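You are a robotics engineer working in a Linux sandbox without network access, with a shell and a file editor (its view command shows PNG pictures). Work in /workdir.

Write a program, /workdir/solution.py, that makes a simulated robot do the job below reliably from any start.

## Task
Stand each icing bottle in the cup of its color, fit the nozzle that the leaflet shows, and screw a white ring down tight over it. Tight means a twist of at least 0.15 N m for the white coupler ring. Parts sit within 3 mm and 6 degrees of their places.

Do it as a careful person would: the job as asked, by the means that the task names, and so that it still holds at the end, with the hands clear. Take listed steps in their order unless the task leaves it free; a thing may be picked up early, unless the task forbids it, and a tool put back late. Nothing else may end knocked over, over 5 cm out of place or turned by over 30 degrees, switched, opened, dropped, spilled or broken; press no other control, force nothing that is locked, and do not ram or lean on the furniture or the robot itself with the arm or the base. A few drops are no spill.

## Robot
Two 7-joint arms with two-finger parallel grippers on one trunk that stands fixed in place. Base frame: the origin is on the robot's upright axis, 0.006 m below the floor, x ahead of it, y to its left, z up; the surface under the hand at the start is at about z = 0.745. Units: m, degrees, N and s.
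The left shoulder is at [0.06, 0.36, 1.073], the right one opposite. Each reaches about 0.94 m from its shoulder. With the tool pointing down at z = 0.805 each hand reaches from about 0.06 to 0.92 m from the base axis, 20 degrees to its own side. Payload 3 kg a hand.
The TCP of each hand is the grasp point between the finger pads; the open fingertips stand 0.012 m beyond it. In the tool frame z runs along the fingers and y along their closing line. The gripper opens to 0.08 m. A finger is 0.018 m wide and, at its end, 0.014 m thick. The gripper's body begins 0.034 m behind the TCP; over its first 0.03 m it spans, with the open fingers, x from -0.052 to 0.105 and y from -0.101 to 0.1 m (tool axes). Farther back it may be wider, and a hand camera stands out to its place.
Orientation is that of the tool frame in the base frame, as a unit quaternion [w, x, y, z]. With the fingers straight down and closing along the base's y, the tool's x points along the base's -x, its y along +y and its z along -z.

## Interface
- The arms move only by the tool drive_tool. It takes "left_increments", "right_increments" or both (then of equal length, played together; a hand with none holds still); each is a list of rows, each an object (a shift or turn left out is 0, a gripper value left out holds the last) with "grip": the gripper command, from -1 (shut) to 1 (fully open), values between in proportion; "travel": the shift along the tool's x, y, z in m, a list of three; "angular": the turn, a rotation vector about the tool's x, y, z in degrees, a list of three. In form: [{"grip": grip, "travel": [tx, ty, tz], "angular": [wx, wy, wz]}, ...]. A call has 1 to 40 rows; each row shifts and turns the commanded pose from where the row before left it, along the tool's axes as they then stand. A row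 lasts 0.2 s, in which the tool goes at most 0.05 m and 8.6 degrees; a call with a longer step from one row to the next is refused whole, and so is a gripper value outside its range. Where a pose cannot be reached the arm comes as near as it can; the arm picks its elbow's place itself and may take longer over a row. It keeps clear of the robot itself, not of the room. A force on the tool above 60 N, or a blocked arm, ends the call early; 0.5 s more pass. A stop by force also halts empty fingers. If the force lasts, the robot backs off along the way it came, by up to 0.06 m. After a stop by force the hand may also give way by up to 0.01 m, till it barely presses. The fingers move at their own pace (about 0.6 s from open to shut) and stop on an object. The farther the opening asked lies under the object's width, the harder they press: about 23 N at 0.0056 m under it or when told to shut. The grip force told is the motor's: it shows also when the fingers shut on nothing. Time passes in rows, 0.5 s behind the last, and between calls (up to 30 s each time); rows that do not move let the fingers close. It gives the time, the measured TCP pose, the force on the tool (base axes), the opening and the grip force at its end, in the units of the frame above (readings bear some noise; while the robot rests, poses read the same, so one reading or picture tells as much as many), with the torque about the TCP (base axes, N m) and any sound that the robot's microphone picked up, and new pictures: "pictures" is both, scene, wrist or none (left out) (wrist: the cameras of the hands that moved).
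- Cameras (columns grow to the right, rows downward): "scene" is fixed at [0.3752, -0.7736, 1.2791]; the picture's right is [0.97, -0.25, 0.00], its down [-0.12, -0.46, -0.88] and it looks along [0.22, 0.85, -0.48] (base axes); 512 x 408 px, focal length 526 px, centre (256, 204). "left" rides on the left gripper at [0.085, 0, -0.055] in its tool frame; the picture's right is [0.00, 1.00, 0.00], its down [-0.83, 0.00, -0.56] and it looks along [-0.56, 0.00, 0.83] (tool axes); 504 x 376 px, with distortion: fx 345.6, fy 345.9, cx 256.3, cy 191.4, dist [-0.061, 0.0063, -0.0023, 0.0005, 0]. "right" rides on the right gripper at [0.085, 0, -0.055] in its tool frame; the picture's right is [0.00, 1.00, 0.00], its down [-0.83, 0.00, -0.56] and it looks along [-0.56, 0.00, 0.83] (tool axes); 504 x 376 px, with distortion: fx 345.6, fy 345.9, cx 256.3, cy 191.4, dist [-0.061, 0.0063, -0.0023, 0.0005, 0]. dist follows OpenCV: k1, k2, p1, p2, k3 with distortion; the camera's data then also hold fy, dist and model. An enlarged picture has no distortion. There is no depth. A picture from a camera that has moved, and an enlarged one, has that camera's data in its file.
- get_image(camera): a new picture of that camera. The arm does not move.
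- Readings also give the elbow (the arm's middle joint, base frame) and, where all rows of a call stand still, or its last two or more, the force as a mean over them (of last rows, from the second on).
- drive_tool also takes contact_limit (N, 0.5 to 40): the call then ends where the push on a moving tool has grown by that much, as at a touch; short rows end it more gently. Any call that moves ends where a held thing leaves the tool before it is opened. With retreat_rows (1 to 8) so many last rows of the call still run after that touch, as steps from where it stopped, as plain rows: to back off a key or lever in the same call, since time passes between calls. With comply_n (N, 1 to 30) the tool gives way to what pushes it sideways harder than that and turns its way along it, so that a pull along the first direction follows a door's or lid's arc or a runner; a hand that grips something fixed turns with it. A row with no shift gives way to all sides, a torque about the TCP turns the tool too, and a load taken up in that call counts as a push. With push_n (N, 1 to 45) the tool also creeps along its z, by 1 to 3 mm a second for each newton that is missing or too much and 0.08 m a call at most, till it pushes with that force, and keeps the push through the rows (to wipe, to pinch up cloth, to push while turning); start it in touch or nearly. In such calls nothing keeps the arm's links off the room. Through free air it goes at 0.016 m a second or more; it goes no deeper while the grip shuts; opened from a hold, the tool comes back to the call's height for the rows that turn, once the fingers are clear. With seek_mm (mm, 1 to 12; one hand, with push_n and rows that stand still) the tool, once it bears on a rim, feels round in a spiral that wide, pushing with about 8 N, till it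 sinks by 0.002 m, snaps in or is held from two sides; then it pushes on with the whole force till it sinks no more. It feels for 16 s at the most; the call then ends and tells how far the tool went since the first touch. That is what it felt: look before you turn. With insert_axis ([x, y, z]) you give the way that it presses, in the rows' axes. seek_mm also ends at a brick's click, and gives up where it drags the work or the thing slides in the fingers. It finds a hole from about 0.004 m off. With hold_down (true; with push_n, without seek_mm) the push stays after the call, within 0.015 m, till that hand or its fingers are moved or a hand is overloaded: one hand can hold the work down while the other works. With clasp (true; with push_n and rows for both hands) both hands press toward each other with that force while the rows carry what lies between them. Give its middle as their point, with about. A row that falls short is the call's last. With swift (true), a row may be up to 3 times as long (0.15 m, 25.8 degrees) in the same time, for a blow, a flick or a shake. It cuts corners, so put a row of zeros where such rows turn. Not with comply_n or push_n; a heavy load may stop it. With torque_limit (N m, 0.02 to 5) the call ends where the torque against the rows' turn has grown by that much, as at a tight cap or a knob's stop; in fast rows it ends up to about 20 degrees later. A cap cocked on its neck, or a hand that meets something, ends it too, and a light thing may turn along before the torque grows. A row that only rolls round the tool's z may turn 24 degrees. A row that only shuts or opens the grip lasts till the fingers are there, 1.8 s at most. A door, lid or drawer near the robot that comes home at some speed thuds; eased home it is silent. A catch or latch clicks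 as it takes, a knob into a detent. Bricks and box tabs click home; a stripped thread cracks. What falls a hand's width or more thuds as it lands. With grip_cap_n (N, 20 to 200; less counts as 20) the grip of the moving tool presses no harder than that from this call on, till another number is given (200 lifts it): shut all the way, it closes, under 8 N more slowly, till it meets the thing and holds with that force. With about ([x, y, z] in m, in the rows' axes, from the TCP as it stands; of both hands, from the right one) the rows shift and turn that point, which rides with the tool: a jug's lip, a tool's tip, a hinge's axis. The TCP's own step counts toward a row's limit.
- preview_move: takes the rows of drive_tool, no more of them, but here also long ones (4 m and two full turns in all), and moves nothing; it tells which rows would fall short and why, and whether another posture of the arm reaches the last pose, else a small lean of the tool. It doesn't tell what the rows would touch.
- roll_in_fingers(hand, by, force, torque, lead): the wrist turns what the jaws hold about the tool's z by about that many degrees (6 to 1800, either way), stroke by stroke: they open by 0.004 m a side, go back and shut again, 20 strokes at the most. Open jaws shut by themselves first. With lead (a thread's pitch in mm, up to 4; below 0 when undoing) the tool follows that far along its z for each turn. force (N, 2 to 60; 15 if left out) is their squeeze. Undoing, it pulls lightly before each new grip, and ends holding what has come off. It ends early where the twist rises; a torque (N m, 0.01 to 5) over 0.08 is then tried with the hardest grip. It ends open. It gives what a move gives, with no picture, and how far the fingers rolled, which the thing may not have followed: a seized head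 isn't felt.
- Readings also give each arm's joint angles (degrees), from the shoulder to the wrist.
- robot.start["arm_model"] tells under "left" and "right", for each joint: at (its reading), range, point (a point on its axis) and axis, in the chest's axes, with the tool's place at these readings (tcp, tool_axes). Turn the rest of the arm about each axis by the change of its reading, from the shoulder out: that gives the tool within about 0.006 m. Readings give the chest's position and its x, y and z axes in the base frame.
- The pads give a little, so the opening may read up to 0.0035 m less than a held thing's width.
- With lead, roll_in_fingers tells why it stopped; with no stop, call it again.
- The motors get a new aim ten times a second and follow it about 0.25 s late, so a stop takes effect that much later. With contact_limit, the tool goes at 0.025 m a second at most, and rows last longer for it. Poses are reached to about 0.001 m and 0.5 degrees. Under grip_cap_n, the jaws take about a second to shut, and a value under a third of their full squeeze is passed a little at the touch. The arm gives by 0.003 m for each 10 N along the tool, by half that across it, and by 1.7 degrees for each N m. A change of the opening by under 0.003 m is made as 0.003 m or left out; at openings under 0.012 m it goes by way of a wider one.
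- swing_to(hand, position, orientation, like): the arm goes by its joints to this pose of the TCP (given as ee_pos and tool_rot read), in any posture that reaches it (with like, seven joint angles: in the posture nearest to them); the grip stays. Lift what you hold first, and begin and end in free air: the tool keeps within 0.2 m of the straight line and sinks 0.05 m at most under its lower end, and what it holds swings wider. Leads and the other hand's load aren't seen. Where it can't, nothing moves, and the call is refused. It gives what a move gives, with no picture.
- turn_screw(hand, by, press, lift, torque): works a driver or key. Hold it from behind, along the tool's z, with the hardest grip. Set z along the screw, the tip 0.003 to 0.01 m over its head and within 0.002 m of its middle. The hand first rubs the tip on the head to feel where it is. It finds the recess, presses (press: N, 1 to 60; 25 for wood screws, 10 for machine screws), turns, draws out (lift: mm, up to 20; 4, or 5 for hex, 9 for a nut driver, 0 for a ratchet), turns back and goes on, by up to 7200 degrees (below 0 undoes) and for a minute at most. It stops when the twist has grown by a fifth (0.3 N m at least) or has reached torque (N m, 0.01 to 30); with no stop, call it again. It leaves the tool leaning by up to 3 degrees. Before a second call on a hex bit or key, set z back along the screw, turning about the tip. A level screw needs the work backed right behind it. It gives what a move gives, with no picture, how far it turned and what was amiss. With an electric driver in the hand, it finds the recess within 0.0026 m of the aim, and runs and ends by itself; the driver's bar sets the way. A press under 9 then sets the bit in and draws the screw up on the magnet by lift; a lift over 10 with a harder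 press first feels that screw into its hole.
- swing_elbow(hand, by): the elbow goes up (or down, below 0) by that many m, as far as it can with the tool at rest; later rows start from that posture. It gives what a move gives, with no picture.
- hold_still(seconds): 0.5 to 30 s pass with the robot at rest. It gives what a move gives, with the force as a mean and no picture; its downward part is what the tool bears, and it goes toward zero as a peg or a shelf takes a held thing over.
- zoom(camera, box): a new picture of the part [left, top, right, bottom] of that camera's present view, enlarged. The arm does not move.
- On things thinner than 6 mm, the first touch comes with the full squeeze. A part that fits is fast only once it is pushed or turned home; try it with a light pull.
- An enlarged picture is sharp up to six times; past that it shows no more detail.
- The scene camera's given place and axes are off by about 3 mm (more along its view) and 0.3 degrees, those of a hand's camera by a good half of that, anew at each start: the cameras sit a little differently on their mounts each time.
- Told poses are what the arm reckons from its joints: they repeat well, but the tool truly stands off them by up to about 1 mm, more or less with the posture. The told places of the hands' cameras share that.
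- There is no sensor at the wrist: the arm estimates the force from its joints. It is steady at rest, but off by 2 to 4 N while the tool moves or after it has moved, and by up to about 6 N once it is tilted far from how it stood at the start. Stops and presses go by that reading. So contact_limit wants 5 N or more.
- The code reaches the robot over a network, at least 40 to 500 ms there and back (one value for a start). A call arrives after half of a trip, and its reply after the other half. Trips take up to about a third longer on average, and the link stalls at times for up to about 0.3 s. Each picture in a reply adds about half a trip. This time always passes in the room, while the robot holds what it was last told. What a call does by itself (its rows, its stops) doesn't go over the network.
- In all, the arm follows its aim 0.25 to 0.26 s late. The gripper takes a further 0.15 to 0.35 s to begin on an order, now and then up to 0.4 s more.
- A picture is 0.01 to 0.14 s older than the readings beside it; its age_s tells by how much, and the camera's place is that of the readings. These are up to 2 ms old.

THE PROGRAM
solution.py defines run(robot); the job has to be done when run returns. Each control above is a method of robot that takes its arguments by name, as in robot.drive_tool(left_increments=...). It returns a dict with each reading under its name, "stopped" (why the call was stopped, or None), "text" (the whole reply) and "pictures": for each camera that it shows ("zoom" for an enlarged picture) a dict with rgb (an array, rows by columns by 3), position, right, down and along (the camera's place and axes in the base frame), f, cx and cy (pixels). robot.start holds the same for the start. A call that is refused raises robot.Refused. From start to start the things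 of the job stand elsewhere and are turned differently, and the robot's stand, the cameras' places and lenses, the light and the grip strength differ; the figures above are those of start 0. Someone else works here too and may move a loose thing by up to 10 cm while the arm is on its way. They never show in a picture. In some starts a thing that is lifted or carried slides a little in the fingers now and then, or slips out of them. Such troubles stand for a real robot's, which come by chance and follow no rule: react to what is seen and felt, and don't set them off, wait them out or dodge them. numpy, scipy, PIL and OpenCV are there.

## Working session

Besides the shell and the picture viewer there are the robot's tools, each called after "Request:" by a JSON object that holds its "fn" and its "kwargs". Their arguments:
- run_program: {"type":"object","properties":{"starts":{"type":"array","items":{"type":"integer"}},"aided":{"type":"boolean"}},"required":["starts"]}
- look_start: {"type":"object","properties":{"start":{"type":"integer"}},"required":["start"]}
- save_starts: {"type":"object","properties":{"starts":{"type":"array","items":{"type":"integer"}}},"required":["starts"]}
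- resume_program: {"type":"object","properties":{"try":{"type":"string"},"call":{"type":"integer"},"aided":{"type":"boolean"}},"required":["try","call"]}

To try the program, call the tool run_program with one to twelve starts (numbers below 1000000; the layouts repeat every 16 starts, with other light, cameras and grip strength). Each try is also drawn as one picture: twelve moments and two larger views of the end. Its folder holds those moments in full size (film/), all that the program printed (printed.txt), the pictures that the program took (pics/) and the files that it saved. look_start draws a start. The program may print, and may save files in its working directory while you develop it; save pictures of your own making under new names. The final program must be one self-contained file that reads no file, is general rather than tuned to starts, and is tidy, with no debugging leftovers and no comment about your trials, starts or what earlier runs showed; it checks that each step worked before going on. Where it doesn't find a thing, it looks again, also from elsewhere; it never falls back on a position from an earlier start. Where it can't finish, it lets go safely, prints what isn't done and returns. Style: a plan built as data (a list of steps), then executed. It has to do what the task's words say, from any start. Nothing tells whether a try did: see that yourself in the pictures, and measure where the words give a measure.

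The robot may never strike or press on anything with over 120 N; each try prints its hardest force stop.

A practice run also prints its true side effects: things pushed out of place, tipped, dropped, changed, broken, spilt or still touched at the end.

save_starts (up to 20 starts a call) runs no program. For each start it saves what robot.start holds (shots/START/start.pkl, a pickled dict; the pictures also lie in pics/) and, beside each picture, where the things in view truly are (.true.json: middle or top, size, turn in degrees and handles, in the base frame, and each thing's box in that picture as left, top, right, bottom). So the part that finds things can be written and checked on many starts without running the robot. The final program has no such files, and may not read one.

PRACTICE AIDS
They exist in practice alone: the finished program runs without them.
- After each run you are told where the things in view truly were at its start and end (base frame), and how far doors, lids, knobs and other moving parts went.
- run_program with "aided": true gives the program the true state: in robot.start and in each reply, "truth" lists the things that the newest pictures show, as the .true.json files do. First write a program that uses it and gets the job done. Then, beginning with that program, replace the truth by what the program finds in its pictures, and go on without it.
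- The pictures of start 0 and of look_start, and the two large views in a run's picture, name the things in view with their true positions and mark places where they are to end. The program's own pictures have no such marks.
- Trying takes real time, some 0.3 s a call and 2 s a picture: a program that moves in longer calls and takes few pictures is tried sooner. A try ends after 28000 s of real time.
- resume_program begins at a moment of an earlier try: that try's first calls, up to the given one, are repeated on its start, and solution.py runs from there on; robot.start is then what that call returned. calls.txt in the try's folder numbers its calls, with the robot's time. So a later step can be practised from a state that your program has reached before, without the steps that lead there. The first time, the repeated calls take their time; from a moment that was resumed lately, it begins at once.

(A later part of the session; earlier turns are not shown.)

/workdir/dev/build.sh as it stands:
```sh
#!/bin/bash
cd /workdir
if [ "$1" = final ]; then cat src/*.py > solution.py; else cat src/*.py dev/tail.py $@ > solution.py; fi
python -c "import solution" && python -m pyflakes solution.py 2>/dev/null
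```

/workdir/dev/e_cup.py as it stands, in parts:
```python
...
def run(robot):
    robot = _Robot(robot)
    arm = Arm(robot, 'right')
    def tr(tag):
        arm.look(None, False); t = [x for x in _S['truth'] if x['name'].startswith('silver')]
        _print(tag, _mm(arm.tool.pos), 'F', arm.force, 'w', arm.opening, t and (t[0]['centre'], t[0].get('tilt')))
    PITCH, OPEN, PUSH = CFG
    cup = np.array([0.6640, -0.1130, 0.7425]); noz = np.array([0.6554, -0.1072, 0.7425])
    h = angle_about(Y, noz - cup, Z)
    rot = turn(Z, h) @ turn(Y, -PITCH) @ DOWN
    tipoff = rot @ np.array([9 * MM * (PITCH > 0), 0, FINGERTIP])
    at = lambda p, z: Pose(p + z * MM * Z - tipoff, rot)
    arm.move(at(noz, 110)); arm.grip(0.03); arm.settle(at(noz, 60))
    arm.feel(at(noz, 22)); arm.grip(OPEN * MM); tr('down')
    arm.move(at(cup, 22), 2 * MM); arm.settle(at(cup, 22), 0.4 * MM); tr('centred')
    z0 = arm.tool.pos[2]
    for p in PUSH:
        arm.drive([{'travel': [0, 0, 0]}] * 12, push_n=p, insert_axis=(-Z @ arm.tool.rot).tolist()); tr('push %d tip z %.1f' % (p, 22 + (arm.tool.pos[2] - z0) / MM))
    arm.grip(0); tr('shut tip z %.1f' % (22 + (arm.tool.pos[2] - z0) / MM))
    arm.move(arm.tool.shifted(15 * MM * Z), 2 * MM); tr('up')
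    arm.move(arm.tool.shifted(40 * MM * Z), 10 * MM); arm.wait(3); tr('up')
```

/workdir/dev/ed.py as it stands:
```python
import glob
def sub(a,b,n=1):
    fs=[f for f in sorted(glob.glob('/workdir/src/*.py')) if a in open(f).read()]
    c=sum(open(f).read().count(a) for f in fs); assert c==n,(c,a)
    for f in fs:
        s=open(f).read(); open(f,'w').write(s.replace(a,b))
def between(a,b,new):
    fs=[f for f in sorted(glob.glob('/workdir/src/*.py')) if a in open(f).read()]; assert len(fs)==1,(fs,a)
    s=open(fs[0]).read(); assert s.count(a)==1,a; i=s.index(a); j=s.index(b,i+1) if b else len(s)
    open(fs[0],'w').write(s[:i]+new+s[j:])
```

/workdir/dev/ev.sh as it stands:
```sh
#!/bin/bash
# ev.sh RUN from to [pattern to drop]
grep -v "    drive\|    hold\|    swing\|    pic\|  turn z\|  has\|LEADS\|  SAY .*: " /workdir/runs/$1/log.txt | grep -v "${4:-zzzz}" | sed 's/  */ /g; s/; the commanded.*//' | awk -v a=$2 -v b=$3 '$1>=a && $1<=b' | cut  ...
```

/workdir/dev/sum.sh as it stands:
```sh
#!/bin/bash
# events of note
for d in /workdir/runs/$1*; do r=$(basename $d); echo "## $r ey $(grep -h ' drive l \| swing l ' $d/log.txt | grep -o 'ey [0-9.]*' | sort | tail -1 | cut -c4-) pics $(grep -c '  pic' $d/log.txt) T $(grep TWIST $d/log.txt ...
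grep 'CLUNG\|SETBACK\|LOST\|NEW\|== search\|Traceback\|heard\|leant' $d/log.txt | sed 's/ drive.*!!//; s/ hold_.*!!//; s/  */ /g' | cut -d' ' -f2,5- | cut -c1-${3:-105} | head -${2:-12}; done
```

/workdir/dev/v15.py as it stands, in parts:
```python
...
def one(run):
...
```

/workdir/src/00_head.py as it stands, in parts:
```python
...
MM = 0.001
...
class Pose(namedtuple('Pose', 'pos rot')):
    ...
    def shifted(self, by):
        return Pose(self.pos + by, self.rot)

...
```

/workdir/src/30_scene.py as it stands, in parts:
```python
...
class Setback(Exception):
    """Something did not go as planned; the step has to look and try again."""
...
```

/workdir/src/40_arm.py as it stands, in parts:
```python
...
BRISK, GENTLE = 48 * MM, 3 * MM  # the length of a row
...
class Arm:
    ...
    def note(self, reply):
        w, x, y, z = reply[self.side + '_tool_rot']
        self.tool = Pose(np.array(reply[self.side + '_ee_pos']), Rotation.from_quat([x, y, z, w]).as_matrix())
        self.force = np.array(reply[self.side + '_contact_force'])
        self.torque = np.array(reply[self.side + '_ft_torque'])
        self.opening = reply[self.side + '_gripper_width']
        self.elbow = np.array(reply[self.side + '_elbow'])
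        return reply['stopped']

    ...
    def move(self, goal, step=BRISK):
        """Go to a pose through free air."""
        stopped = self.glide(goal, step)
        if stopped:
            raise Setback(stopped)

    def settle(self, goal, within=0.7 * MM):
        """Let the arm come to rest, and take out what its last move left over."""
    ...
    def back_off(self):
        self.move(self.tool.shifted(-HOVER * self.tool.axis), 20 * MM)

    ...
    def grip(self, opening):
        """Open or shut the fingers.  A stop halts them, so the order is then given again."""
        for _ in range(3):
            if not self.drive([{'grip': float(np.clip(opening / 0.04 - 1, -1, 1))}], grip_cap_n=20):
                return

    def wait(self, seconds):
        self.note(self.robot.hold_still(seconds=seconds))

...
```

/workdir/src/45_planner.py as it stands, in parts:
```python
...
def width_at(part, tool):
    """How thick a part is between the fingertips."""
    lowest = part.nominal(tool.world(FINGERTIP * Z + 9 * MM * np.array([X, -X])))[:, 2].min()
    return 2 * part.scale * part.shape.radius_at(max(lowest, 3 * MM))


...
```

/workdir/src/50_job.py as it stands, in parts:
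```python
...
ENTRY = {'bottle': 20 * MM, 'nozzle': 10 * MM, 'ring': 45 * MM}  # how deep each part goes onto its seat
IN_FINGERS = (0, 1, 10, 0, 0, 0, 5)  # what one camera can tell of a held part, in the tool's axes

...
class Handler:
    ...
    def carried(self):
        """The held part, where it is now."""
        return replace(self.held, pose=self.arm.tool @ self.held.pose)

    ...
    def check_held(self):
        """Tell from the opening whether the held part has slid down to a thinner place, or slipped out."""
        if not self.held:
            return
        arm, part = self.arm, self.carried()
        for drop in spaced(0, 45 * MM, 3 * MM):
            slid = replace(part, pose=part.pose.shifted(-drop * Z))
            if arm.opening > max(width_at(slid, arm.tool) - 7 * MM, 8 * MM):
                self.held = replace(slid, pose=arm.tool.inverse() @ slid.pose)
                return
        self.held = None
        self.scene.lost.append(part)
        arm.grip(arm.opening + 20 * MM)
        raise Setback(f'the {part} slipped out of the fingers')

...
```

```bash
cd /workdir/dev; python - <<'E'
from ed import *
sub('''        self.opening = reply[self.side + '_gripper_width']
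''','''        self.opening = reply[self.side + '_gripper_width']
        self.squeeze = reply[self.side + '_grip_force']
''')
sub('''        arm.grip(0)
        if not -5 * MM < arm.opening - width_at(part, hold.tool) < 6 * MM:
            arm.grip(hold.opening)
            arm.back_off()
            raise Setback(f'the fingers missed the {part}')
''','''        if not self.grasp(part, hold.tool):
            arm.grip(hold.opening)
            arm.back_off()
            raise Setback(f'the fingers missed the {part}')

    def grasp(self, part, tool):
        """Shut the fingers; tells whether they hold the part.  A hold on a nozzle's cone is tried
        with a short lift, and eased if the cone squeezes out."""
        arm, width = self.arm, width_at(part, tool)
        arm.grip(0)
        shut = arm.opening
        if part.kind == 'nozzle' and width < BARREL * part.scale:
            arm.move(arm.tool.shifted(5 * MM * Z), GENTLE)
            if shut - arm.opening > 1 * MM:
                return arm.pinch(width, tool)
            arm.move(tool, GENTLE)
        return -5 * MM < shut - width < 6 * MM
''')
sub('''IN_FINGERS = (0''','''BARREL = 25 * MM  # where a nozzle is thinner than this, it tapers
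IN_FINGERS = (0''')
sub('''    def wait(self, seconds):''','''    def pinch(self, width, tool):
        """Hold a thing lightly; tells whether it was felt.  The fingers make no small moves,
        so each narrower opening is reached from a wide one."""
        for opening in width - np.arange(0, 5, 0.6) * MM:
            self.grip(width + 5 * MM)
            self.settle(tool)
            self.grip(opening)
            self.wait(1)
            if self.squeeze > 5:
                return True
        return False

    def wait(self, seconds):''')
sub('''        """Tell from the opening whether the held part has slid down to a thinner place, or slipped out."""
        if not self.held:
            return
        arm, part = self.arm, self.carried()
''','''        """Tell from the fingers whether the held part has slid down to a thinner place, or slipped out."""
        if not self.held:
            return
        arm, part = self.arm, self.carried()
        if arm.squeeze < 1:
            arm.wait(1)
''')
sub("if arm.opening > max(width_at(slid, arm.tool) - 7 * MM, 8 * MM):","if arm.squeeze > 1 and arm.opening > max(width_at(slid, arm.tool) - 7 * MM, 8 * MM):")
E
echo "_wrap(Arm, 'pinch', None, lambda s, r, *a: _log('  PINCH', r, s.squeeze))" >> tail.py; sed -i "s/grep 'CLUNG/grep 'PINCH\\\\|CLUNG/" sum.sh; ./build.sh
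```

```text
(no output)
```

Request:
{"fn": "run_program", "kwargs": {"starts": [250,218,314,330], "aided": true}}

```text
start 250: the program ran to its end; ended at 1797 s after 1196 calls; force stops 1, the hardest at 60 N; side effects: none; picture: runs/061_start250/film.png
truly, at the start (base frame, m): pink icing bottle middle [0.715, 0.116, 0.782], turned -22.0 degrees; gold star nozzle middle [0.682, -0.192, 0.763], turned 27.0 degrees; yellow icing bottle middle [0.527, 0.336, 0.782], turned -174.0 degrees; silver round nozzle middle [0.655, -0.107, 0.764], turned -115.0 degrees; green icing bottle middle [0.779, -0.077, 0.782], turned 86.0 degrees; blue ribbon nozzle middle [0.746, -0.449, 0.76], turned 109.0 degrees; white coupler ring middle [0.78, 0.003, 0.747], turned -1.0 degrees; white coupler ring middle [0.555, -0.177, 0.747], turned -114.0 degrees; white coupler ring middle [0.551, -0.311, 0.747], turned -53.0 degrees; nozzle peg board middle [0.779, -0.26, 0.748], turned -81.0 degrees; leaflet middle [0.972, -0.085, 0.882], turned -73.0 degrees
truly, at the end (base frame, m): pink icing bottle middle [0.636, 0.057, 0.786], turned -99.0 degrees; gold star nozzle middle [0.637, 0.057, 0.842], turned -35.0 degrees; yellow icing bottle middle [0.65, -0.027, 0.786], turned 130.0 degrees; silver round nozzle middle [0.65, -0.026, 0.842], turned 161.0 degrees; green icing bottle middle [0.664, -0.111, 0.786], turned -14.0 degrees; blue ribbon nozzle middle [0.664, -0.111, 0.842], turned -115.0 degrees; white coupler ring middle [0.636, 0.057, 0.818], turned -32.0 degrees; white coupler ring middle [0.65, -0.027, 0.818], turned -96.0 degrees; white coupler ring middle [0.664, -0.111, 0.818], turned -77.0 degrees
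All done.

start 218: the program ran to its end; ended at 2672 s after 1303 calls; force stops 0; side effects: none; picture: runs/061_start218/film.png
truly, at the start (base frame, m): pink icing bottle middle [0.715, 0.115, 0.782], turned -22.0 degrees; gold star nozzle middle [0.685, -0.193, 0.763], turned 25.0 degrees; yellow icing bottle middle [0.527, 0.336, 0.782], turned -174.0 degrees; silver round nozzle middle [0.655, -0.107, 0.764], turned -115.0 degrees; green icing bottle middle [0.779, -0.078, 0.782], turned 86.0 degrees; blue ribbon nozzle middle [0.746, -0.449, 0.76], turned 109.0 degrees; white coupler ring middle [0.78, 0.002, 0.747], turned -1.0 degrees; white coupler ring middle [0.554, -0.177, 0.747], turned -114.0 degrees; white coupler ring middle [0.551, -0.311, 0.747], turned -53.0 degrees; nozzle peg board middle [0.779, -0.26, 0.748], turned -81.0 degrees
truly, at the end (base frame, m): pink icing bottle middle [0.636, 0.057, 0.786], turned -56.0 degrees; gold star nozzle middle [0.636, 0.057, 0.842], turned 5.0 degrees; yellow icing bottle middle [0.649, -0.029, 0.786], turned -159.0 degrees; silver round nozzle middle [0.667, -0.117, 0.762], turned 3.0 degrees; green icing bottle middle [0.522, -0.084, 0.782], turned -39.0 degrees; blue ribbon nozzle middle [0.746, -0.449, 0.76], turned 109.0 degrees; white coupler ring middle [0.636, 0.057, 0.818], turned 40.0 degrees; white coupler ring middle [0.554, -0.177, 0.747], turned -114.0 degrees; white coupler ring middle [0.551, -0.311, 0.747], turned -53.0 degrees
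Not done: clear the caddy; stand the green bottle in its cup; fit the nozzle on the yellow bottle; fit the nozzle on the green bottle; put a ring on the yellow bottle; screw the ring on the yellow bot

start 314: the program ran to its end; ended at 1136 s after 833 calls; force stops 0; side effects: none; picture: runs/061_start314/film.png
truly, at the start (base frame, m): pink icing bottle middle [0.715, 0.116, 0.782], turned -22.0 degrees; gold star nozzle middle [0.689, -0.194, 0.762], turned 25.0 degrees; yellow icing bottle middle [0.527, 0.336, 0.782], turned -174.0 degrees; silver round nozzle middle [0.655, -0.107, 0.764], turned -115.0 degrees; green icing bottle middle [0.779, -0.077, 0.782], turned 86.0 degrees; blue ribbon nozzle middle [0.746, -0.449, 0.76], turned 109.0 degrees; white coupler ring middle [0.78, 0.003, 0.747], turned -1.0 degrees; white coupler ring middle [0.555, -0.177, 0.747], turned -114.0 degrees; white coupler ring middle [0.551, -0.311, 0.747], turned -53.0 degrees; nozzle peg board middle [0.779, -0.26, 0.748], turned -81.0 degrees; leaflet middle [0.972, -0.085, 0.882], turned -73.0 degrees
truly, at the end (base frame, m): pink icing bottle middle [0.636, 0.056, 0.786], turned -33.0 degrees; gold star nozzle middle [0.637, 0.055, 0.842], turned 28.0 degrees; yellow icing bottle middle [0.65, -0.027, 0.786], turned 175.0 degrees; silver round nozzle middle [0.651, -0.027, 0.842], turned -123.0 degrees; green icing bottle middle [0.665, -0.113, 0.786], turned 82.0 degrees; blue ribbon nozzle middle [0.665, -0.113, 0.842], turned 83.0 degrees; white coupler ring middle [0.636, 0.056, 0.818], turned 90.0 degrees; white coupler ring middle [0.65, -0.027, 0.818], turned -64.0 degrees; white coupler ring middle [0.665, -0.113, 0.818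], turned 19.0 degrees
All done.

start 330: the program ran to its end; ended at 1333 s after 931 calls; force stops 0; side effects: none; picture: runs/061_start330/film.png
truly, at the start (base frame, m): pink icing bottle middle [0.715, 0.115, 0.782], turned -22.0 degrees; gold star nozzle middle [0.687, -0.193, 0.763], turned 26.0 degrees; yellow icing bottle middle [0.527, 0.336, 0.782], turned -174.0 degrees; silver round nozzle middle [0.655, -0.107, 0.764], turned -115.0 degrees; green icing bottle middle [0.779, -0.078, 0.782], turned 86.0 degrees; blue ribbon nozzle middle [0.746, -0.449, 0.76], turned 109.0 degrees; white coupler ring middle [0.78, 0.002, 0.747], turned -1.0 degrees; white coupler ring middle [0.554, -0.177, 0.747], turned -114.0 degrees; white coupler ring middle [0.551, -0.311, 0.747], turned -53.0 degrees; nozzle peg board middle [0.779, -0.26, 0.748], turned -81.0 degrees
truly, at the end (base frame, m): pink icing bottle middle [0.637, 0.056, 0.786], turned 42.0 degrees; gold star nozzle middle [0.637, 0.057, 0.842], turned 102.0 degrees; yellow icing bottle middle [0.65, -0.028, 0.786], turned -138.0 degrees; silver round nozzle middle [0.65, -0.028, 0.842], turned -137.0 degrees; green icing bottle middle [0.663, -0.113, 0.786], turned -174.0 degrees; blue ribbon nozzle middle [0.664, -0.113, 0.842], turned -144.0 degrees; white coupler ring middle [0.637, 0.056, 0.818], turned 124.0 degrees; white coupler ring middle [0.65, -0.028, 0.818], turned 42.0 degrees; white coupler ring middle [0.663, -0.113, 0.818], turned 126.0 degrees
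All done.
```

```bash
cd /workdir; for r in 061_start250 061_start218; do echo "# $r"; dev/ev.sh $r 50 700 "cup \[\|seen\|ZOOMED\|==\|walled\|inhand\|PUT\|lower\|bottle" | sed 's/stopped in row . (right hand): //; s/silver nozzle/sn/' | cut -c1-100 | head -26; done
```

```text
# 061_start250
 59 105.9 PICK sn right cost 7.39 pitch 0 lean 0 twist 68 open 45 at [ 655.2 -107.1 778.4] tilt 0
 73 137.0 SETBACK the force on the tool passed its limit at 60 N (the readings are from after the st
 87 172.1 PICK sn right cost 7.43 pitch 0 lean 0 twist -82 open 45 at [ 655.8 -106.8 778.2] tilt 0
 105 207.3 PINCH True 30.9
 115 220.9 SETBACK the sn slipped out of the fingers
 121 230.8 NEW 36 sn [ 664.8 -104.3 763.3] t0 m0.60 err[-0.2 -0.3 -0.7]/0
 130 256.9 PICK sn right cost 7.24 pitch 0 lean 0 twist 98 open 45 at [ 665.1 -104.4 779.1] tilt 0
 156 300.8 PINCH True 5.4
 172 319.4 CLUNG 2
 293 506.2 PICK gold nozzle right cost 1.89 pitch 0 lean 16 twist 85 open 52 at [ 681.3 -191.2 760.4
 328 557.1 PICK sn left cost 1.23 pitch 0 lean 0 twist -73 open 52 at [555.2 -94.8 752.9] tilt 0
 367 620.3 PICK blue nozzle right cost 1.22 pitch 0 lean 0 twist -112 open 52 at [ 745.7 -448.5 753.
 382 640.0 SLID
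 409 679.6 PICK blue nozzle right cost 1.21 pitch 0 lean 0 twist 43 open 52 at [551.9 -96. 752.8] ti
 440 724.9 PICK white ring right cost 4.44 pitch 12 lean 12 twist -122 open 68 at [778.9 2.2 755.4] 
 464 763.7 CLUNG 2
 473 777.0 PICK white ring left cost 0.59 pitch 0 lean 0 twist -50 open 68 at [527.1 33.4 755.9] til
 700 1099.2 TWIST 0.27
# 061_start218
 52 109.4 PICK sn right cost 7.46 pitch 0 lean 0 twist -82 open 42 at [ 655.9 -106.9 783.1] tilt 0
 71 149.5 PINCH True 8.6
 83 168.3 SETBACK the sn slipped out of the fingers
 89 179.5 NEW 27 sn [ 656.6 -106.1 764.2] t0 m0.59 err[ 0.6 -0.1 0.2]/0
 99 207.2 PICK sn right cost 7.34 pitch 0 lean 0 twist 98 open 45 at [ 656.4 -106.4 779.6] tilt 0
 126 257.6 PINCH True 16.0
 138 275.9 SETBACK the sn slipped out of the fingers
 144 287.1 NEW 35 sn [ 654.3 -109.9 763.5] t0 m0.52 err[ 0.3 0.1 -0.5]/0
 157 321.5 PICK sn right cost 7.31 pitch 0 lean 0 twist 98 open 45 at [ 654. -110.2 779.7] tilt 0
 176 360.5 PINCH True 6.1
 186 376.5 SETBACK the sn slipped out of the fingers
 192 387.7 NEW 45 sn [ 654.5 -109.6 764.3] t0 m0.54 err[0.5 0.4 0.3]/0
 204 418.8 PICK sn right cost 7.25 pitch 0 lean 0 twist 98 open 45 at [ 654.4 -110. 780. ] tilt 0
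 227 463.6 PINCH True 13.3
 237 481.1 SETBACK the sn slipped out of the fingers
 243 492.1 NEW 55 sn [ 656.7 -107.4 764.1] t0 m0.62 err[0.7 0.6 0.1]/0
 252 516.9 PICK sn right cost 7.29 pitch 0 lean 0 twist -67 open 45 at [ 656.7 -107.8 780. ] tilt 0
 271 556.6 PINCH True 10.6
 286 579.2 SETBACK the sn slipped out of the fingers
 292 590.1 NEW 63 sn [ 657.7 -106.8 764.8] t0 m0.62 err[0.7 0.2 0.8]/0
 301 616.0 PICK sn right cost 7.25 pitch 0 lean 0 twist 98 open 45 at [ 657.1 -106.7 780. ] tilt 0
 326 663.5 PINCH True 25.9
 338 681.9 SETBACK the sn slipped out of the fingers
 344 693.1 NEW 71 sn [ 655.1 -114.9 764.8] t0 m0.55 err[1.1 0.1 0.8]/0
 357 724.9 PICK sn right cost 7.38 pitch 0 lean 0 twist 97 open 45 at [ 654.9 -115.5 779.4] tilt 0
 376 767.0 PINCH True 11.1
```

```bash
cd /workdir; ls; wc -l src/*.py; cat src/40_arm.py
```

```text
data
dev
log.txt
pics
runs
shots
solution.py
src
start0
   93 src/00_head.py
  179 src/10_shapes.py
   58 src/15_gripper.py
  291 src/20_vision.py
  332 src/30_scene.py
  184 src/40_arm.py
  181 src/45_planner.py
  605 src/50_job.py
 1923 total
# ---------------------------------------------------------------------------- arms

Posture = namedtuple('Posture', 'wrist elbow stretch bend twist')
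BRISK, GENTLE = 48 * MM, 3 * MM  # the length of a row
HOVER = 55 * MM                  # how far back along its axis the tool begins and ends a grasp


class Arm:
    """One arm with its gripper and its camera."""
    UPPER_ARM, FOREARM, WRIST, HAND = 0.3266, 0.3928, 0.088, 0.207
    FOREARM_CRANK = 12
    RESTING_JOINTS = [0, -48, 0, 149, 0, 80, 0]  # the elbow straight behind the shoulder

    def __init__(self, robot, side):
        self.robot, self.side = robot, side
        self.sign = 1 if side == 'left' else -1
        self.note(robot.start)
        self.shoulder = np.add(robot.start['chest position'], robot.start['arm_model'][side]['point'][0])
        self.rest = Pose(self.shoulder + [0.3, -0.02 * self.sign, 0.08], DOWN)
        picture = self.picture()
        rows, columns = picture['rgb'].shape[:2]
        self.middle_box = [columns // 4, rows // 4, 3 * columns // 4, 3 * rows // 4]
        self.calibrate(View(picture))

    def calibrate(self, view):
        """Find how the camera sits on its mount, from where it shows the fingers."""
        self.camera = self.tool.inverse() @ Pose(view.eye, view.axes)
        edges = Gripper(self.opening).finger_edges()
        seeds = [Thing(edges, 1, self.tool.shifted(by * MM)) for by in lattice([-2, 2], [-2, 2], [-4, 0, 4])]
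        fits = [refine(seed, [view], UPRIGHT, spans=(1.5, 0.8, 0.3)) for seed in seeds]
        fingers = max(fits, key=lambda fit: fit.match)
        self.mount = -self.tool.local(fingers.pose.pos) * (fingers.match > 0.55)

    # Readings

    def note(self, reply):
        w, x, y, z = reply[self.side + '_tool_rot']
        self.tool = Pose(np.array(reply[self.side + '_ee_pos']), Rotation.from_quat([x, y, z, w]).as_matrix())
        self.force = np.array(reply[self.side + '_contact_force'])
        self.torque = np.array(reply[self.side + '_ft_torque'])
        self.opening = reply[self.side + '_gripper_width']
        self.squeeze = reply[self.side + '_grip_force']
        self.elbow = np.array(reply[self.side + '_elbow'])
        return reply['stopped']

    def picture(self, enlarged=False):
        if enlarged:
            return self.robot.zoom(camera=self.side, box=self.middle_box)['pictures']['zoom']
        return self.robot.get_image(camera=self.side)['pictures'][self.side]

    def look(self, leaflet, enlarged):
        shift = self.tool.rot @ self.mount
        view = View(self.picture(enlarged), shift, Gripper(self.opening).finger_corners(self.tool), leaflet)
        self.tool = Pose(view.eye - shift, view.axes) @ self.camera.inverse()
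        return view

    # Reach

    def posture(self, tool):
        """How the arm stands with its elbow in the plane of the shoulder and the tool's axis."""
        flange = tool.pos - self.HAND * tool.axis - self.shoulder
        outward = unit(flange - flange @ tool.axis * tool.axis)
        wrist = flange - self.WRIST * outward
        a, b, c = self.UPPER_ARM, self.FOREARM, norm(wrist)
        at_shoulder, at_wrist = np.degrees(np.arccos(np.clip(
            [(a * a + c * c - b * b) / (2 * a * c), (b * b + c * c - a * a) / (2 * b * c)], -1, 1)))
        elbow = turn(np.cross(tool.axis, outward), at_shoulder) @ wrist * a / c
        return Posture(self.shoulder + wrist, self.shoulder + elbow, c,
                       angle(wrist, tool.axis) - at_wrist - self.FOREARM_CRANK,
                       wrap(angle_about(outward, -tool.rot[:, 0], tool.axis) - 45 * self.sign))

    def strain(self, tool):
        """Near 0 for an easy pose, more toward the arm's limits and infinite beyond them."""
        _, elbow, stretch, bend, twist = self.posture(tool)
        from_other_hand = norm(tool.pos[:2] - self.rest.pos[:2] * [1, -1])
        slack = np.array([(0.695 - stretch) / 0.04, (stretch - 0.21) / 0.06, (bend + 15) / 30,
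                          (150 - abs(twist)) / 40, (from_other_hand - 0.22) / 0.1,
                          (elbow[0] - self.shoulder[0] + 0.05) / 0.1])
        return np.inf if slack.min() < 0 else np.sum(np.maximum(1 - slack, 0) ** 2)

    def winding(self, tool):
        """A small cost for how far the wrist has to turn from where it is now."""
        return abs(self.posture(tool).twist - self.posture(self.tool).twist) / 400

    def upright(self, point, twist=0):
        """The tool straight down at a point, its wrist so far from the middle of its range."""
        return Pose(point, DOWN @ turn(Z, twist - self.posture(Pose(point, DOWN)).twist))

    def way(self, start, goal, step=BRISK):
        """Poses from start to goal that roll the wrist the way its range allows."""
        tip = Rotation.from_matrix(swing(start.axis, goal.axis))
        twist = self.posture(goal).twist - self.posture(start).twist
        roll = twist + wrap(angle_about(tip.apply(start.rot[:, 0]), goal.rot[:, 0], goal.axis) - twist)
        shift, lean = goal.pos - start.pos, tip.as_rotvec(degrees=True)
        count = int(max(norm(shift) / step, np.hypot(norm(lean), roll) / 8.4)) + 1
        return [Pose(start.pos + share * shift, turn(lean, share) @ start.rot @ turn(Z, share * roll))
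                for share in np.linspace(0, 1, count + 1)]

    # Motion

    def drive(self, rows, **options):
        """Play the rows; tells why they were stopped, if they were."""
        for first in range(0, len(rows), 40):
            increments = {self.side + '_increments': rows[first:first + 40]}
            stopped = self.note(self.robot.drive_tool(**increments, **options))
            if stopped:
                return stopped
        return None

    def glide(self, goal, step=BRISK, **options):
        poses = self.way(self.tool, goal, step)
        return self.drive([{'travel': a.local(b.pos).tolist(),
                            'angular': Rotation.from_matrix(a.rot.T @ b.rot).as_rotvec(degrees=True).tolist()}
                           for a, b in zip(poses, poses[1:])], **options)

    def move(self, goal, step=BRISK):
        """Go to a pose through free air."""
        stopped = self.glide(goal, step)
        if stopped:
            raise Setback(stopped)

    def settle(self, goal, within=0.7 * MM):
        """Let the arm come to rest, and take out what its last move left over."""
        for _ in range(3):
            self.wait(0.7)
            if self.tool.is_near(goal, within, 1.2):
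                return
            self.move(goal)
        if not self.tool.is_near(goal, within + 3 * MM, 4):
            raise Setback(f'the {self.side} arm fell short of a pose')

    def feel(self, goal, step=GENTLE, force=7):
        """Go toward a pose; tells whether something was touched on the way."""
        return bool(self.glide(goal, step, contact_limit=force))

    def back_off(self):
        self.move(self.tool.shifted(-HOVER * self.tool.axis), 20 * MM)

    def wriggle(self):
        """Feel round under a light push till what is held sinks onto its seat."""
        self.drive([{'travel': [0, 0, 0]}] * 3, push_n=8, seek_mm=4)

    def shift(self, by, rows):
        """Shift the pose that the motors aim at, wherever the tool is held up."""
        return self.drive([{'travel': (by @ self.tool.rot / rows).tolist()}] * rows)

    def roll(self, degrees, step):
        rows = int(abs(degrees) / step) + 1
        return self.drive([{'angular': [0, 0, degrees / rows]}] * rows)

    def grip(self, opening):
        """Open or shut the fingers.  A stop halts them, so the order is then given again."""
        for _ in range(3):
            if not self.drive([{'grip': float(np.clip(opening / 0.04 - 1, -1, 1))}], grip_cap_n=20):
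                return

    def pinch(self, width, tool):
        """Hold a thing lightly; tells whether it was felt.  The fingers make no small moves,
        so each narrower opening is reached from a wide one."""
        for opening in width - np.arange(0, 5, 0.6) * MM:
            self.grip(width + 5 * MM)
            self.settle(tool)
            self.grip(opening)
            self.wait(1)
            if self.squeeze > 5:
                return True
        return False

    def wait(self, seconds):
        self.note(self.robot.hold_still(seconds=seconds))

    def fold(self):
        """Draw back to the resting pose by the joints, so that the elbow cannot swing out."""
        self.note(self.robot.swing_to(hand=self.side, position=self.rest.pos.tolist(),
                                      orientation=[0, 0, 1, 0], like=self.RESTING_JOINTS))

    def raise_elbow(self):
        """Bring the elbow back up if it has wandered."""
        sag = self.posture(self.tool).elbow[2] - self.elbow[2]
        if sag > 0.012:
            with suppress(self.robot.Refused):
                self.note(self.robot.swing_elbow(hand=self.side, by=float(sag)))
```

```bash
cd /workdir; sed -n 1,420p src/50_job.py
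```

```text
# ------------------------------------------------------------------------ handling

ENTRY = {'bottle': 20 * MM, 'nozzle': 10 * MM, 'ring': 45 * MM}  # how deep each part goes onto its seat
BARREL = 25 * MM  # where a nozzle is thinner than this, it tapers
IN_FINGERS = (0, 1, 10, 0, 0, 0, 5)  # what one camera can tell of a held part, in the tool's axes


def has_stayed(thing, seen):
    return seen.match > 0.25 and norm(seen.middle - thing.middle) < 5 * MM


class Handler:
    """Looks at things and moves them, with one hand at a time while the other one rests."""

    def __init__(self, robot):
        self.arms = [Arm(robot, side) for side in ('left', 'right')]
        self.arm = self.arms[0]  # the one at work
        self.held = None         # the part in its fingers, posed in the tool's frame
        self.first_sight = None  # and how it looked when it was taken
        self.scene = None
        self.surveys = 0

    def use(self, arm):
        for other in self.arms:
            if other is not arm:
                self.park(other)
        self.arm = arm

    def park(self, arm):
        """Lift the hand to the height of its shoulder, and fold the arm from there."""
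        if norm(arm.tool.pos - arm.rest.pos) > 0.02:
            self.arm = arm
            inward = max(-arm.sign * angle_about(X, arm.tool.pos - arm.shoulder, Z), 5)
            aloft = arm.shoulder + turn(Z, -arm.sign * inward) @ (0.56 * X)
            self.travel(arm.upright(aloft, np.clip(arm.posture(arm.tool).twist, -120, 120)))
            arm.fold()

    def travel(self, goal):
        """Go to a pose by a clear route; a held part comes down slowly at the end."""
        arm = self.arm
        arm.raise_elbow()
        load = self.held.skin[::8] if self.held else None
        route = Room(self.scene).route(arm, goal, load) if self.scene else [goal]
        for pose in route:
            if self.held and pose.pos[2] < arm.tool.pos[2] - 5 * MM:
                arm.feel(pose, 5 * MM, 10)
            else:
                arm.move(pose)

    # Looking

    def survey(self):
        """Look over the whole table, from other places each time."""
        forward, aside, height = ((0, 0, 1.06), (0.07, -0.06, 1.03), (-0.03, -0.03, 1.0))[self.surveys % 3]
        self.surveys += 1
        sweeps = [], []
        for arm, views, ys in zip(self.arms, sweeps, ((0.32, 0.18, 0.02), (-0.5, -0.32, -0.14))):
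            self.use(arm)
            self.park(arm)
            for x, y, lean in [(0.46, y, 22) for y in ys] + [(0.62, y, 12) for y in ys[::-1]]:
                rot = turn(X, 8 if y > 0.3 else 0) @ turn(Y, lean) @ DOWN
                self.travel(Pose(np.array([x + forward, y + aside, height]), rot))
                if arm.opening < 0.07:
                    arm.grip(0.08)
                views.append(self.look())
        self.scene = self.scene or Scene(sweeps)
        self.scene.discover(sum(sweeps, []), closely=False)
        self.follow_leads()

    def look(self, enlarged=False):
        return self.arm.look(self.scene and self.scene.leaflet, enlarged)

    def views_of(self, point, distance, count, headings=range(0, 360, 30), favourite=None, enlarged=False):
        """Views of a point from several sides, all by the favourite arm if it can, else by the nearer one."""
        room, views = Room(self.scene), []
        for arm in sorted(self.arms, key=lambda arm: (arm is not favourite, self.remoteness(arm, point))):
            poses = room.viewpoints(arm, point, distance, count, headings)
            if len(poses) >= min(count, 2):
                self.use(arm)
                for pose in poses:
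                    self.travel(pose)
                    views.append(self.look(enlarged))
                return views
        raise Unseen('no camera can get a view of the place')

    def remoteness(self, arm, point):
        return norm(arm.shoulder - point) - 0.1 * (arm is self.arm)

    def inspect(self, point, favourite=None, enlarged=False):
        self.scene.update(self.views_of(point, 0.18, 2, favourite=favourite, enlarged=enlarged))

    def examine(self, part):
        """Look closely at a part; tells whether it is there.  A lying nozzle mirrors the table
        and shows faint edges, so the pictures are enlarged for it."""
        try:
            self.inspect(part.middle, enlarged=part.kind == 'nozzle' and part.tilt > 10)
        except Unseen:
            self.scene.forget(part)
        return part in self.scene.parts

    def follow_leads(self):
        """Examine the likeliest of the things that might be a missing part."""
        for lead in self.scene.leads[:3]:
            if lead.colour in self.scene.missing(lead.kind):
                self.scene.parts.append(lead)
                self.examine(lead)

    def verify(self, parts):
        """Examine those parts of which there is some doubt."""
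        for part in parts:
            if part in self.scene.parts and (part.match < CERTAIN or part.tilt > 10):
                self.examine(part)

    def search(self, wanted):
        """Look for missing parts, till wanted() lists none: around where one was last,
        all over the table, and where it may hide."""
        scene = self.scene
        foot = scene.leaflet.frame.world(np.outer([-0.45, 0, 0.45], scene.leaflet.width * X))
        nooks = [scene.board, *(cup.middle for cup in scene.cups.values()), *foot]
        traces = [part.middle for part in scene.lost if part.colour in wanted()][-2:]
        for place in [*traces, None, *nooks, None]:
            if not wanted():
                return
            known = list(scene.parts)
            with suppress(Unseen):
                if place is None:
                    self.survey()
                else:
                    scene.update(self.views_of(np.append(place[:2], scene.table + 0.02), 0.3, 3))
                    self.follow_leads()
            self.verify([part for part in scene.parts if part not in known])
        if wanted():
            scene.lost.clear()
            raise DeadEnd(f'no {" or ".join(wanted())} part is to be seen')

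    # Taking and setting down

    def pick_up(self, part, hold):
        self.use(hold.arm)
        try:
            self.close_on(part, hold)
        except Setback:
            self.scene.botched.append(hold.tool)
            raise
        self.scene.parts.remove(part)
        centred = self.arm.tool.local(hold.part.pose.pos) * (X + Z)
        in_hand = Pose(centred, hold.tool.rot.T @ hold.part.pose.rot)
        self.held = replace(part, pose=in_hand, match=0.0, seated=False)
        self.first_sight = self.sight_of(self.held, self.look())

    def close_on(self, part, hold):
        """Take a last look from just over the part, go down to it and shut the fingers."""
        arm, hover = hold.arm, hold.tool.shifted(-HOVER * hold.tool.axis)
        self.travel(hover)
        arm.grip(hold.opening)
        arm.settle(hover, 1.2 * MM)
        view = self.look()
        seen = refine(part, [view], LEVEL, self.scene.things([part]))
        if self.scene.showing(part, [view]) and not has_stayed(part, seen):
            raise Setback(f'the {part} is no longer where it was')
        arm.feel(hold.tool, 5 * MM, 9)
        if norm(arm.tool.pos - hold.tool.pos) > 4 * MM:
            arm.back_off()
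            raise Setback(f'something is in the way of the {part}')
        arm.settle(hold.tool, 1 * MM)
        if not self.grasp(part, hold.tool):
            arm.grip(hold.opening)
            arm.back_off()
            raise Setback(f'the fingers missed the {part}')

    def grasp(self, part, tool):
        """Shut the fingers; tells whether they hold the part.  A hold on a nozzle's cone is tried
        with a short lift, and eased if the cone squeezes out."""
        arm, width = self.arm, width_at(part, tool)
        arm.grip(0)
        shut = arm.opening
        if part.kind == 'nozzle' and width < BARREL * part.scale:
            arm.move(arm.tool.shifted(5 * MM * Z), GENTLE)
            if shut - arm.opening > 1 * MM:
                return arm.pinch(width, tool)
            arm.move(tool, GENTLE)
        return -5 * MM < shut - width < 6 * MM

    def carried(self):
        """The held part, where it is now."""
        return replace(self.held, pose=self.arm.tool @ self.held.pose)

    def sight_of(self, held, view):
        """How far out along the fingers, and how big, a held part looks."""
        tool = self.arm.tool
        seen = refine(replace(held, pose=tool @ held.pose), [view], IN_FINGERS, axes=tool.rot)
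        return replace(seen, pose=tool.inverse() @ seen.pose)

    def has_slid(self, view):
        before, now = self.first_sight, self.sight_of(self.first_sight, view)
        return (abs(now.scale / before.scale - 1) > 0.04 or norm(now.middle - before.middle) > 2 * MM
                or now.match < 0.6 * before.match)

    def set_down(self, seat=None, support=None):
        """Put the held part on its seat, or on the table if it cannot go there as it is held,
        and look at the result."""
        arm, target = self.arm, (seat or self.carried()).middle
        for _ in range(4):
            transfer = Transfer(self.scene, self.arms, self.carried(), seat, target)
            hold = transfer.setting_down(arm, self.held.pose.inverse())
            if not hold:
                raise Setback(f'there is no room to set the {self.held} down')
            if seat and norm(hold.part.middle - seat.middle) < MM:
                seat, down = None, self.seat_on(support, hold.tool)
            else:
                self.travel(hold.tool.shifted(1.1 * AMPLE * Z))
                down = self.lower(hold.tool, 0) < 15 * MM
            if down:
                self.let_go(hold.opening)
                self.inspect(hold.part.middle, arm)
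                return
        raise Setback(f'the {self.held} does not go down')

    def seat_on(self, support, tool):
        """Bring the held part down on its support; tells whether it went home."""
        entry = ENTRY[self.held.kind] * self.held.scale
        self.travel(tool.shifted((entry + 1.1 * AMPLE) * Z))
        view = self.look()
        seen = refine(support, [view], LEVEL, self.scene.things([support]) + [self.carried()])
        steady = has_stayed(support, seen)
        if self.has_slid(view) or not (steady or support.fast):
            return False
        tool = tool.shifted(steady * (seen.middle - support.middle) / 2)
        if self.lower(tool, min(entry, 20 * MM)) > 4 * MM:
            self.arm.wriggle()
            self.check_held()
        return self.arm.tool.pos[2] - tool.pos[2] < 5 * MM

    def lower(self, tool, entry):
        """Lower the held part till it bears on something; tells how far short of the pose that was."""
        arm, near = self.arm, tool.shifted((entry + 4 * MM) * Z)
        arm.move(tool.shifted((arm.tool.pos - tool.pos) * Z))
        if not arm.feel(near, 5 * MM, 8):
            arm.settle(near)
            arm.feel(tool.shifted(-8 * MM * Z))
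        self.check_held()
        return arm.tool.pos[2] - tool.pos[2]

    def check_held(self):
        """Tell from the fingers whether the held part has slid down to a thinner place, or slipped out."""
        if not self.held:
            return
        arm, part = self.arm, self.carried()
        if arm.squeeze < 1:
            arm.wait(1)
        for drop in spaced(0, 45 * MM, 3 * MM):
            slid = replace(part, pose=part.pose.shifted(-drop * Z))
            if arm.squeeze > 1 and arm.opening > max(width_at(slid, arm.tool) - 7 * MM, 8 * MM):
                self.held = replace(slid, pose=arm.tool.inverse() @ slid.pose)
                return
        self.held = None
        self.scene.lost.append(part)
        arm.grip(arm.opening + 20 * MM)
        raise Setback(f'the {part} slipped out of the fingers')

    def let_go(self, opening):
        """A light part may cling to a pad, so the fingers open by degrees till it is seen to stay behind."""
        arm, part = self.arm, self.carried()
        self.scene.parts.append(part)
        self.held = None
        for stage in np.arange(arm.opening + 6 * MM, opening - 3 * MM, 6 * MM):
            arm.grip(stage)
            before, part = part, refine(part, [self.look()], LEVEL)
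            if abs((part.middle - before.middle) @ arm.tool.rot @ Y) < 1.5 * MM:
                break
        arm.grip(opening)
        arm.back_off()

    def recover(self):
        """After a setback: end up with an empty hand."""
        arm = self.arm
        arm.wait(2)
        self.check_held()
        try:
            if self.held and self.carried().bottom > self.scene.table + 10 * MM:
                self.set_down()
        finally:
            self.check_held()
            if self.held:
                arm.feel(arm.tool.shifted((self.scene.table - self.carried().bottom - 5 * MM) * Z))
                self.let_go(arm.opening + 15 * MM)


# ------------------------------------------------------------------------ screwing

THREAD = 3 * MM  # nominal pitch
STROKE = 290     # how far the wrist turns at a time
TIGHT = 0.15     # N m
READINGS = 12    # of the torque, for one measure
HARDEST = 50     # N; the push stays under the force at which the robot stops


class Press:
    """Bears down with the fingertips.  The arm gives, so its aim lies deeper than the tool."""
    GIVE, GIVE_ACROSS, CREEP = 0.52 * MM, 0.2 * MM, 0.13 * MM  # for each newton

    def __init__(self, arm, spot):
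        self.arm, self.spot = arm, spot
        self.offset = np.zeros(3)  # of the aim, since the touch
        self.idle = arm.force      # what the force reads in free air

    def __enter__(self):
        self.touch(-STROKE / 2)
        return self

    def __exit__(self, *failure):
        self.release()

    def touch(self, twist):
        arm = self.arm
        arm.settle(arm.upright(self.spot, twist))
        self.idle = arm.force
        if not arm.feel(arm.tool.shifted(-18 * MM * Z), 2 * MM, 6):
            raise Setback('the fingertips found no ring')

    def release(self):
        self.arm.shift(-self.offset, 3)
        self.arm.shift(5 * MM * Z, 1)
        self.offset = np.zeros(3)

    def bear(self, newtons):
        """Push straight down with this force, or as near to it as the robot lets the arm."""
        arm = self.arm
        for _ in range(9):
            force = arm.force - self.idle
            more = np.clip(min(newtons - force[2], HARDEST - arm.force[2]), -14, 14)
            if abs(more) < 2.5 and norm(force[:2]) < 5:
                return
            across = (self.CREEP * more * unit((arm.shoulder - arm.tool.pos) * (X + Y))
                      + self.GIVE_ACROSS * force + 0.3 * (self.spot - arm.tool.pos))
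            by = across * (X + Y) - self.GIVE * more * Z
            self.offset += by
            self.check(arm.shift(by, 2))

    def turn(self, newtons, degrees, step):
        """Turn under a push, from a fresh touch if the fingertips have wandered.
        Tells their height and the torque at the end."""
        arm = self.arm
        if norm((arm.tool.pos - self.spot)[:2]) > 3.2 * MM:
            self.release()
            self.touch(arm.posture(arm.tool).twist)
        self.bear(newtons)
        self.check(arm.roll(degrees, step))
        return arm.tool.pos[2] - FINGERTIP, arm.torque[2]

    def check(self, stopped):
        if stopped:
            self.offset = np.zeros(3)
            raise Setback(stopped)


def over(ring):
    """Where the tool stands just before its fingertips touch a ring's top."""
    return ring.station(RING.height) + (FINGERTIP + 5 * MM) * Z


def run_down(arm, ring):
    """Spin a ring down its thread, stroke by stroke, till it sinks no more."""
    before = np.inf
    for _ in range(7):
        with Press(arm, over(ring)) as press:
            for _ in range(3):
                top, _ = press.turn(14, STROKE / 3, 15)
        ring.pose = ring.pose.shifted((top - ring.station(RING.height)[2]) * Z)
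        arm.roll(-STROKE, 24)
        if before - top < 0.55 * THREAD * ring.scale * STROKE / 360:
            return
        before = top


def wrench(arm, ring):
    """Turn a ring till the bottle spins along in its cup, and again under the hardest push if that took
    too little twist.  Tells the twist, as the mean of several readings against those of the free hand."""
    arm.settle(arm.upright(over(ring), -STROKE / 2))
    idle = []
    for _ in range(READINGS):
        arm.roll(10, 5.1)
        idle.append(arm.torque[2])
    for newtons in (33, 55):
        with Press(arm, over(ring)) as press:
            press.turn(newtons, 30, 5.1)
            twist = np.mean([press.turn(newtons, 10, 5.1)[1] for _ in range(READINGS)]) - np.mean(idle)
        if twist > 2 * TIGHT:
            break
    return twist


# ------------------------------------------------------------------------- the job

KINDS = ('cup', 'bottle', 'nozzle', 'ring')  # a finished stack, from the bottom up
# Nominal heights over the cup's floor at which the parts are put on.
SEATS = {'bottle': 0, 'nozzle': 77 * MM, 'ring': 75 * MM}
RING_RUN = 8 * MM  # how far a ring screws down from there
PLAY = 6 * MM      # how far off its seat's axis a part may look


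class Job(Handler):
    """The steps of the job, and the tests of whether they are done."""

    def __init__(self, robot):
        super().__init__(robot)
        self.nozzle_for = {}
        self.fitted = {icing: [] for icing in ICINGS}
        self.tight = set()
        self.stock_taken = False
        self.walled_in = []

    def read_leaflet(self):
        leaflet = self.scene.leaflet
        facing = angle_about(-Y, leaflet.frame.rot[:, 0], Z)
        for distance, askew in ((0.26, 0), (0.34, 20), (0.3, -20), (0.38, 0), (0.22, 10)):
            with suppress(Unseen):
                view, = self.views_of(leaflet.last_picture, distance, 1, [facing + askew])
                self.nozzle_for = leaflet.read(view)
                return
```

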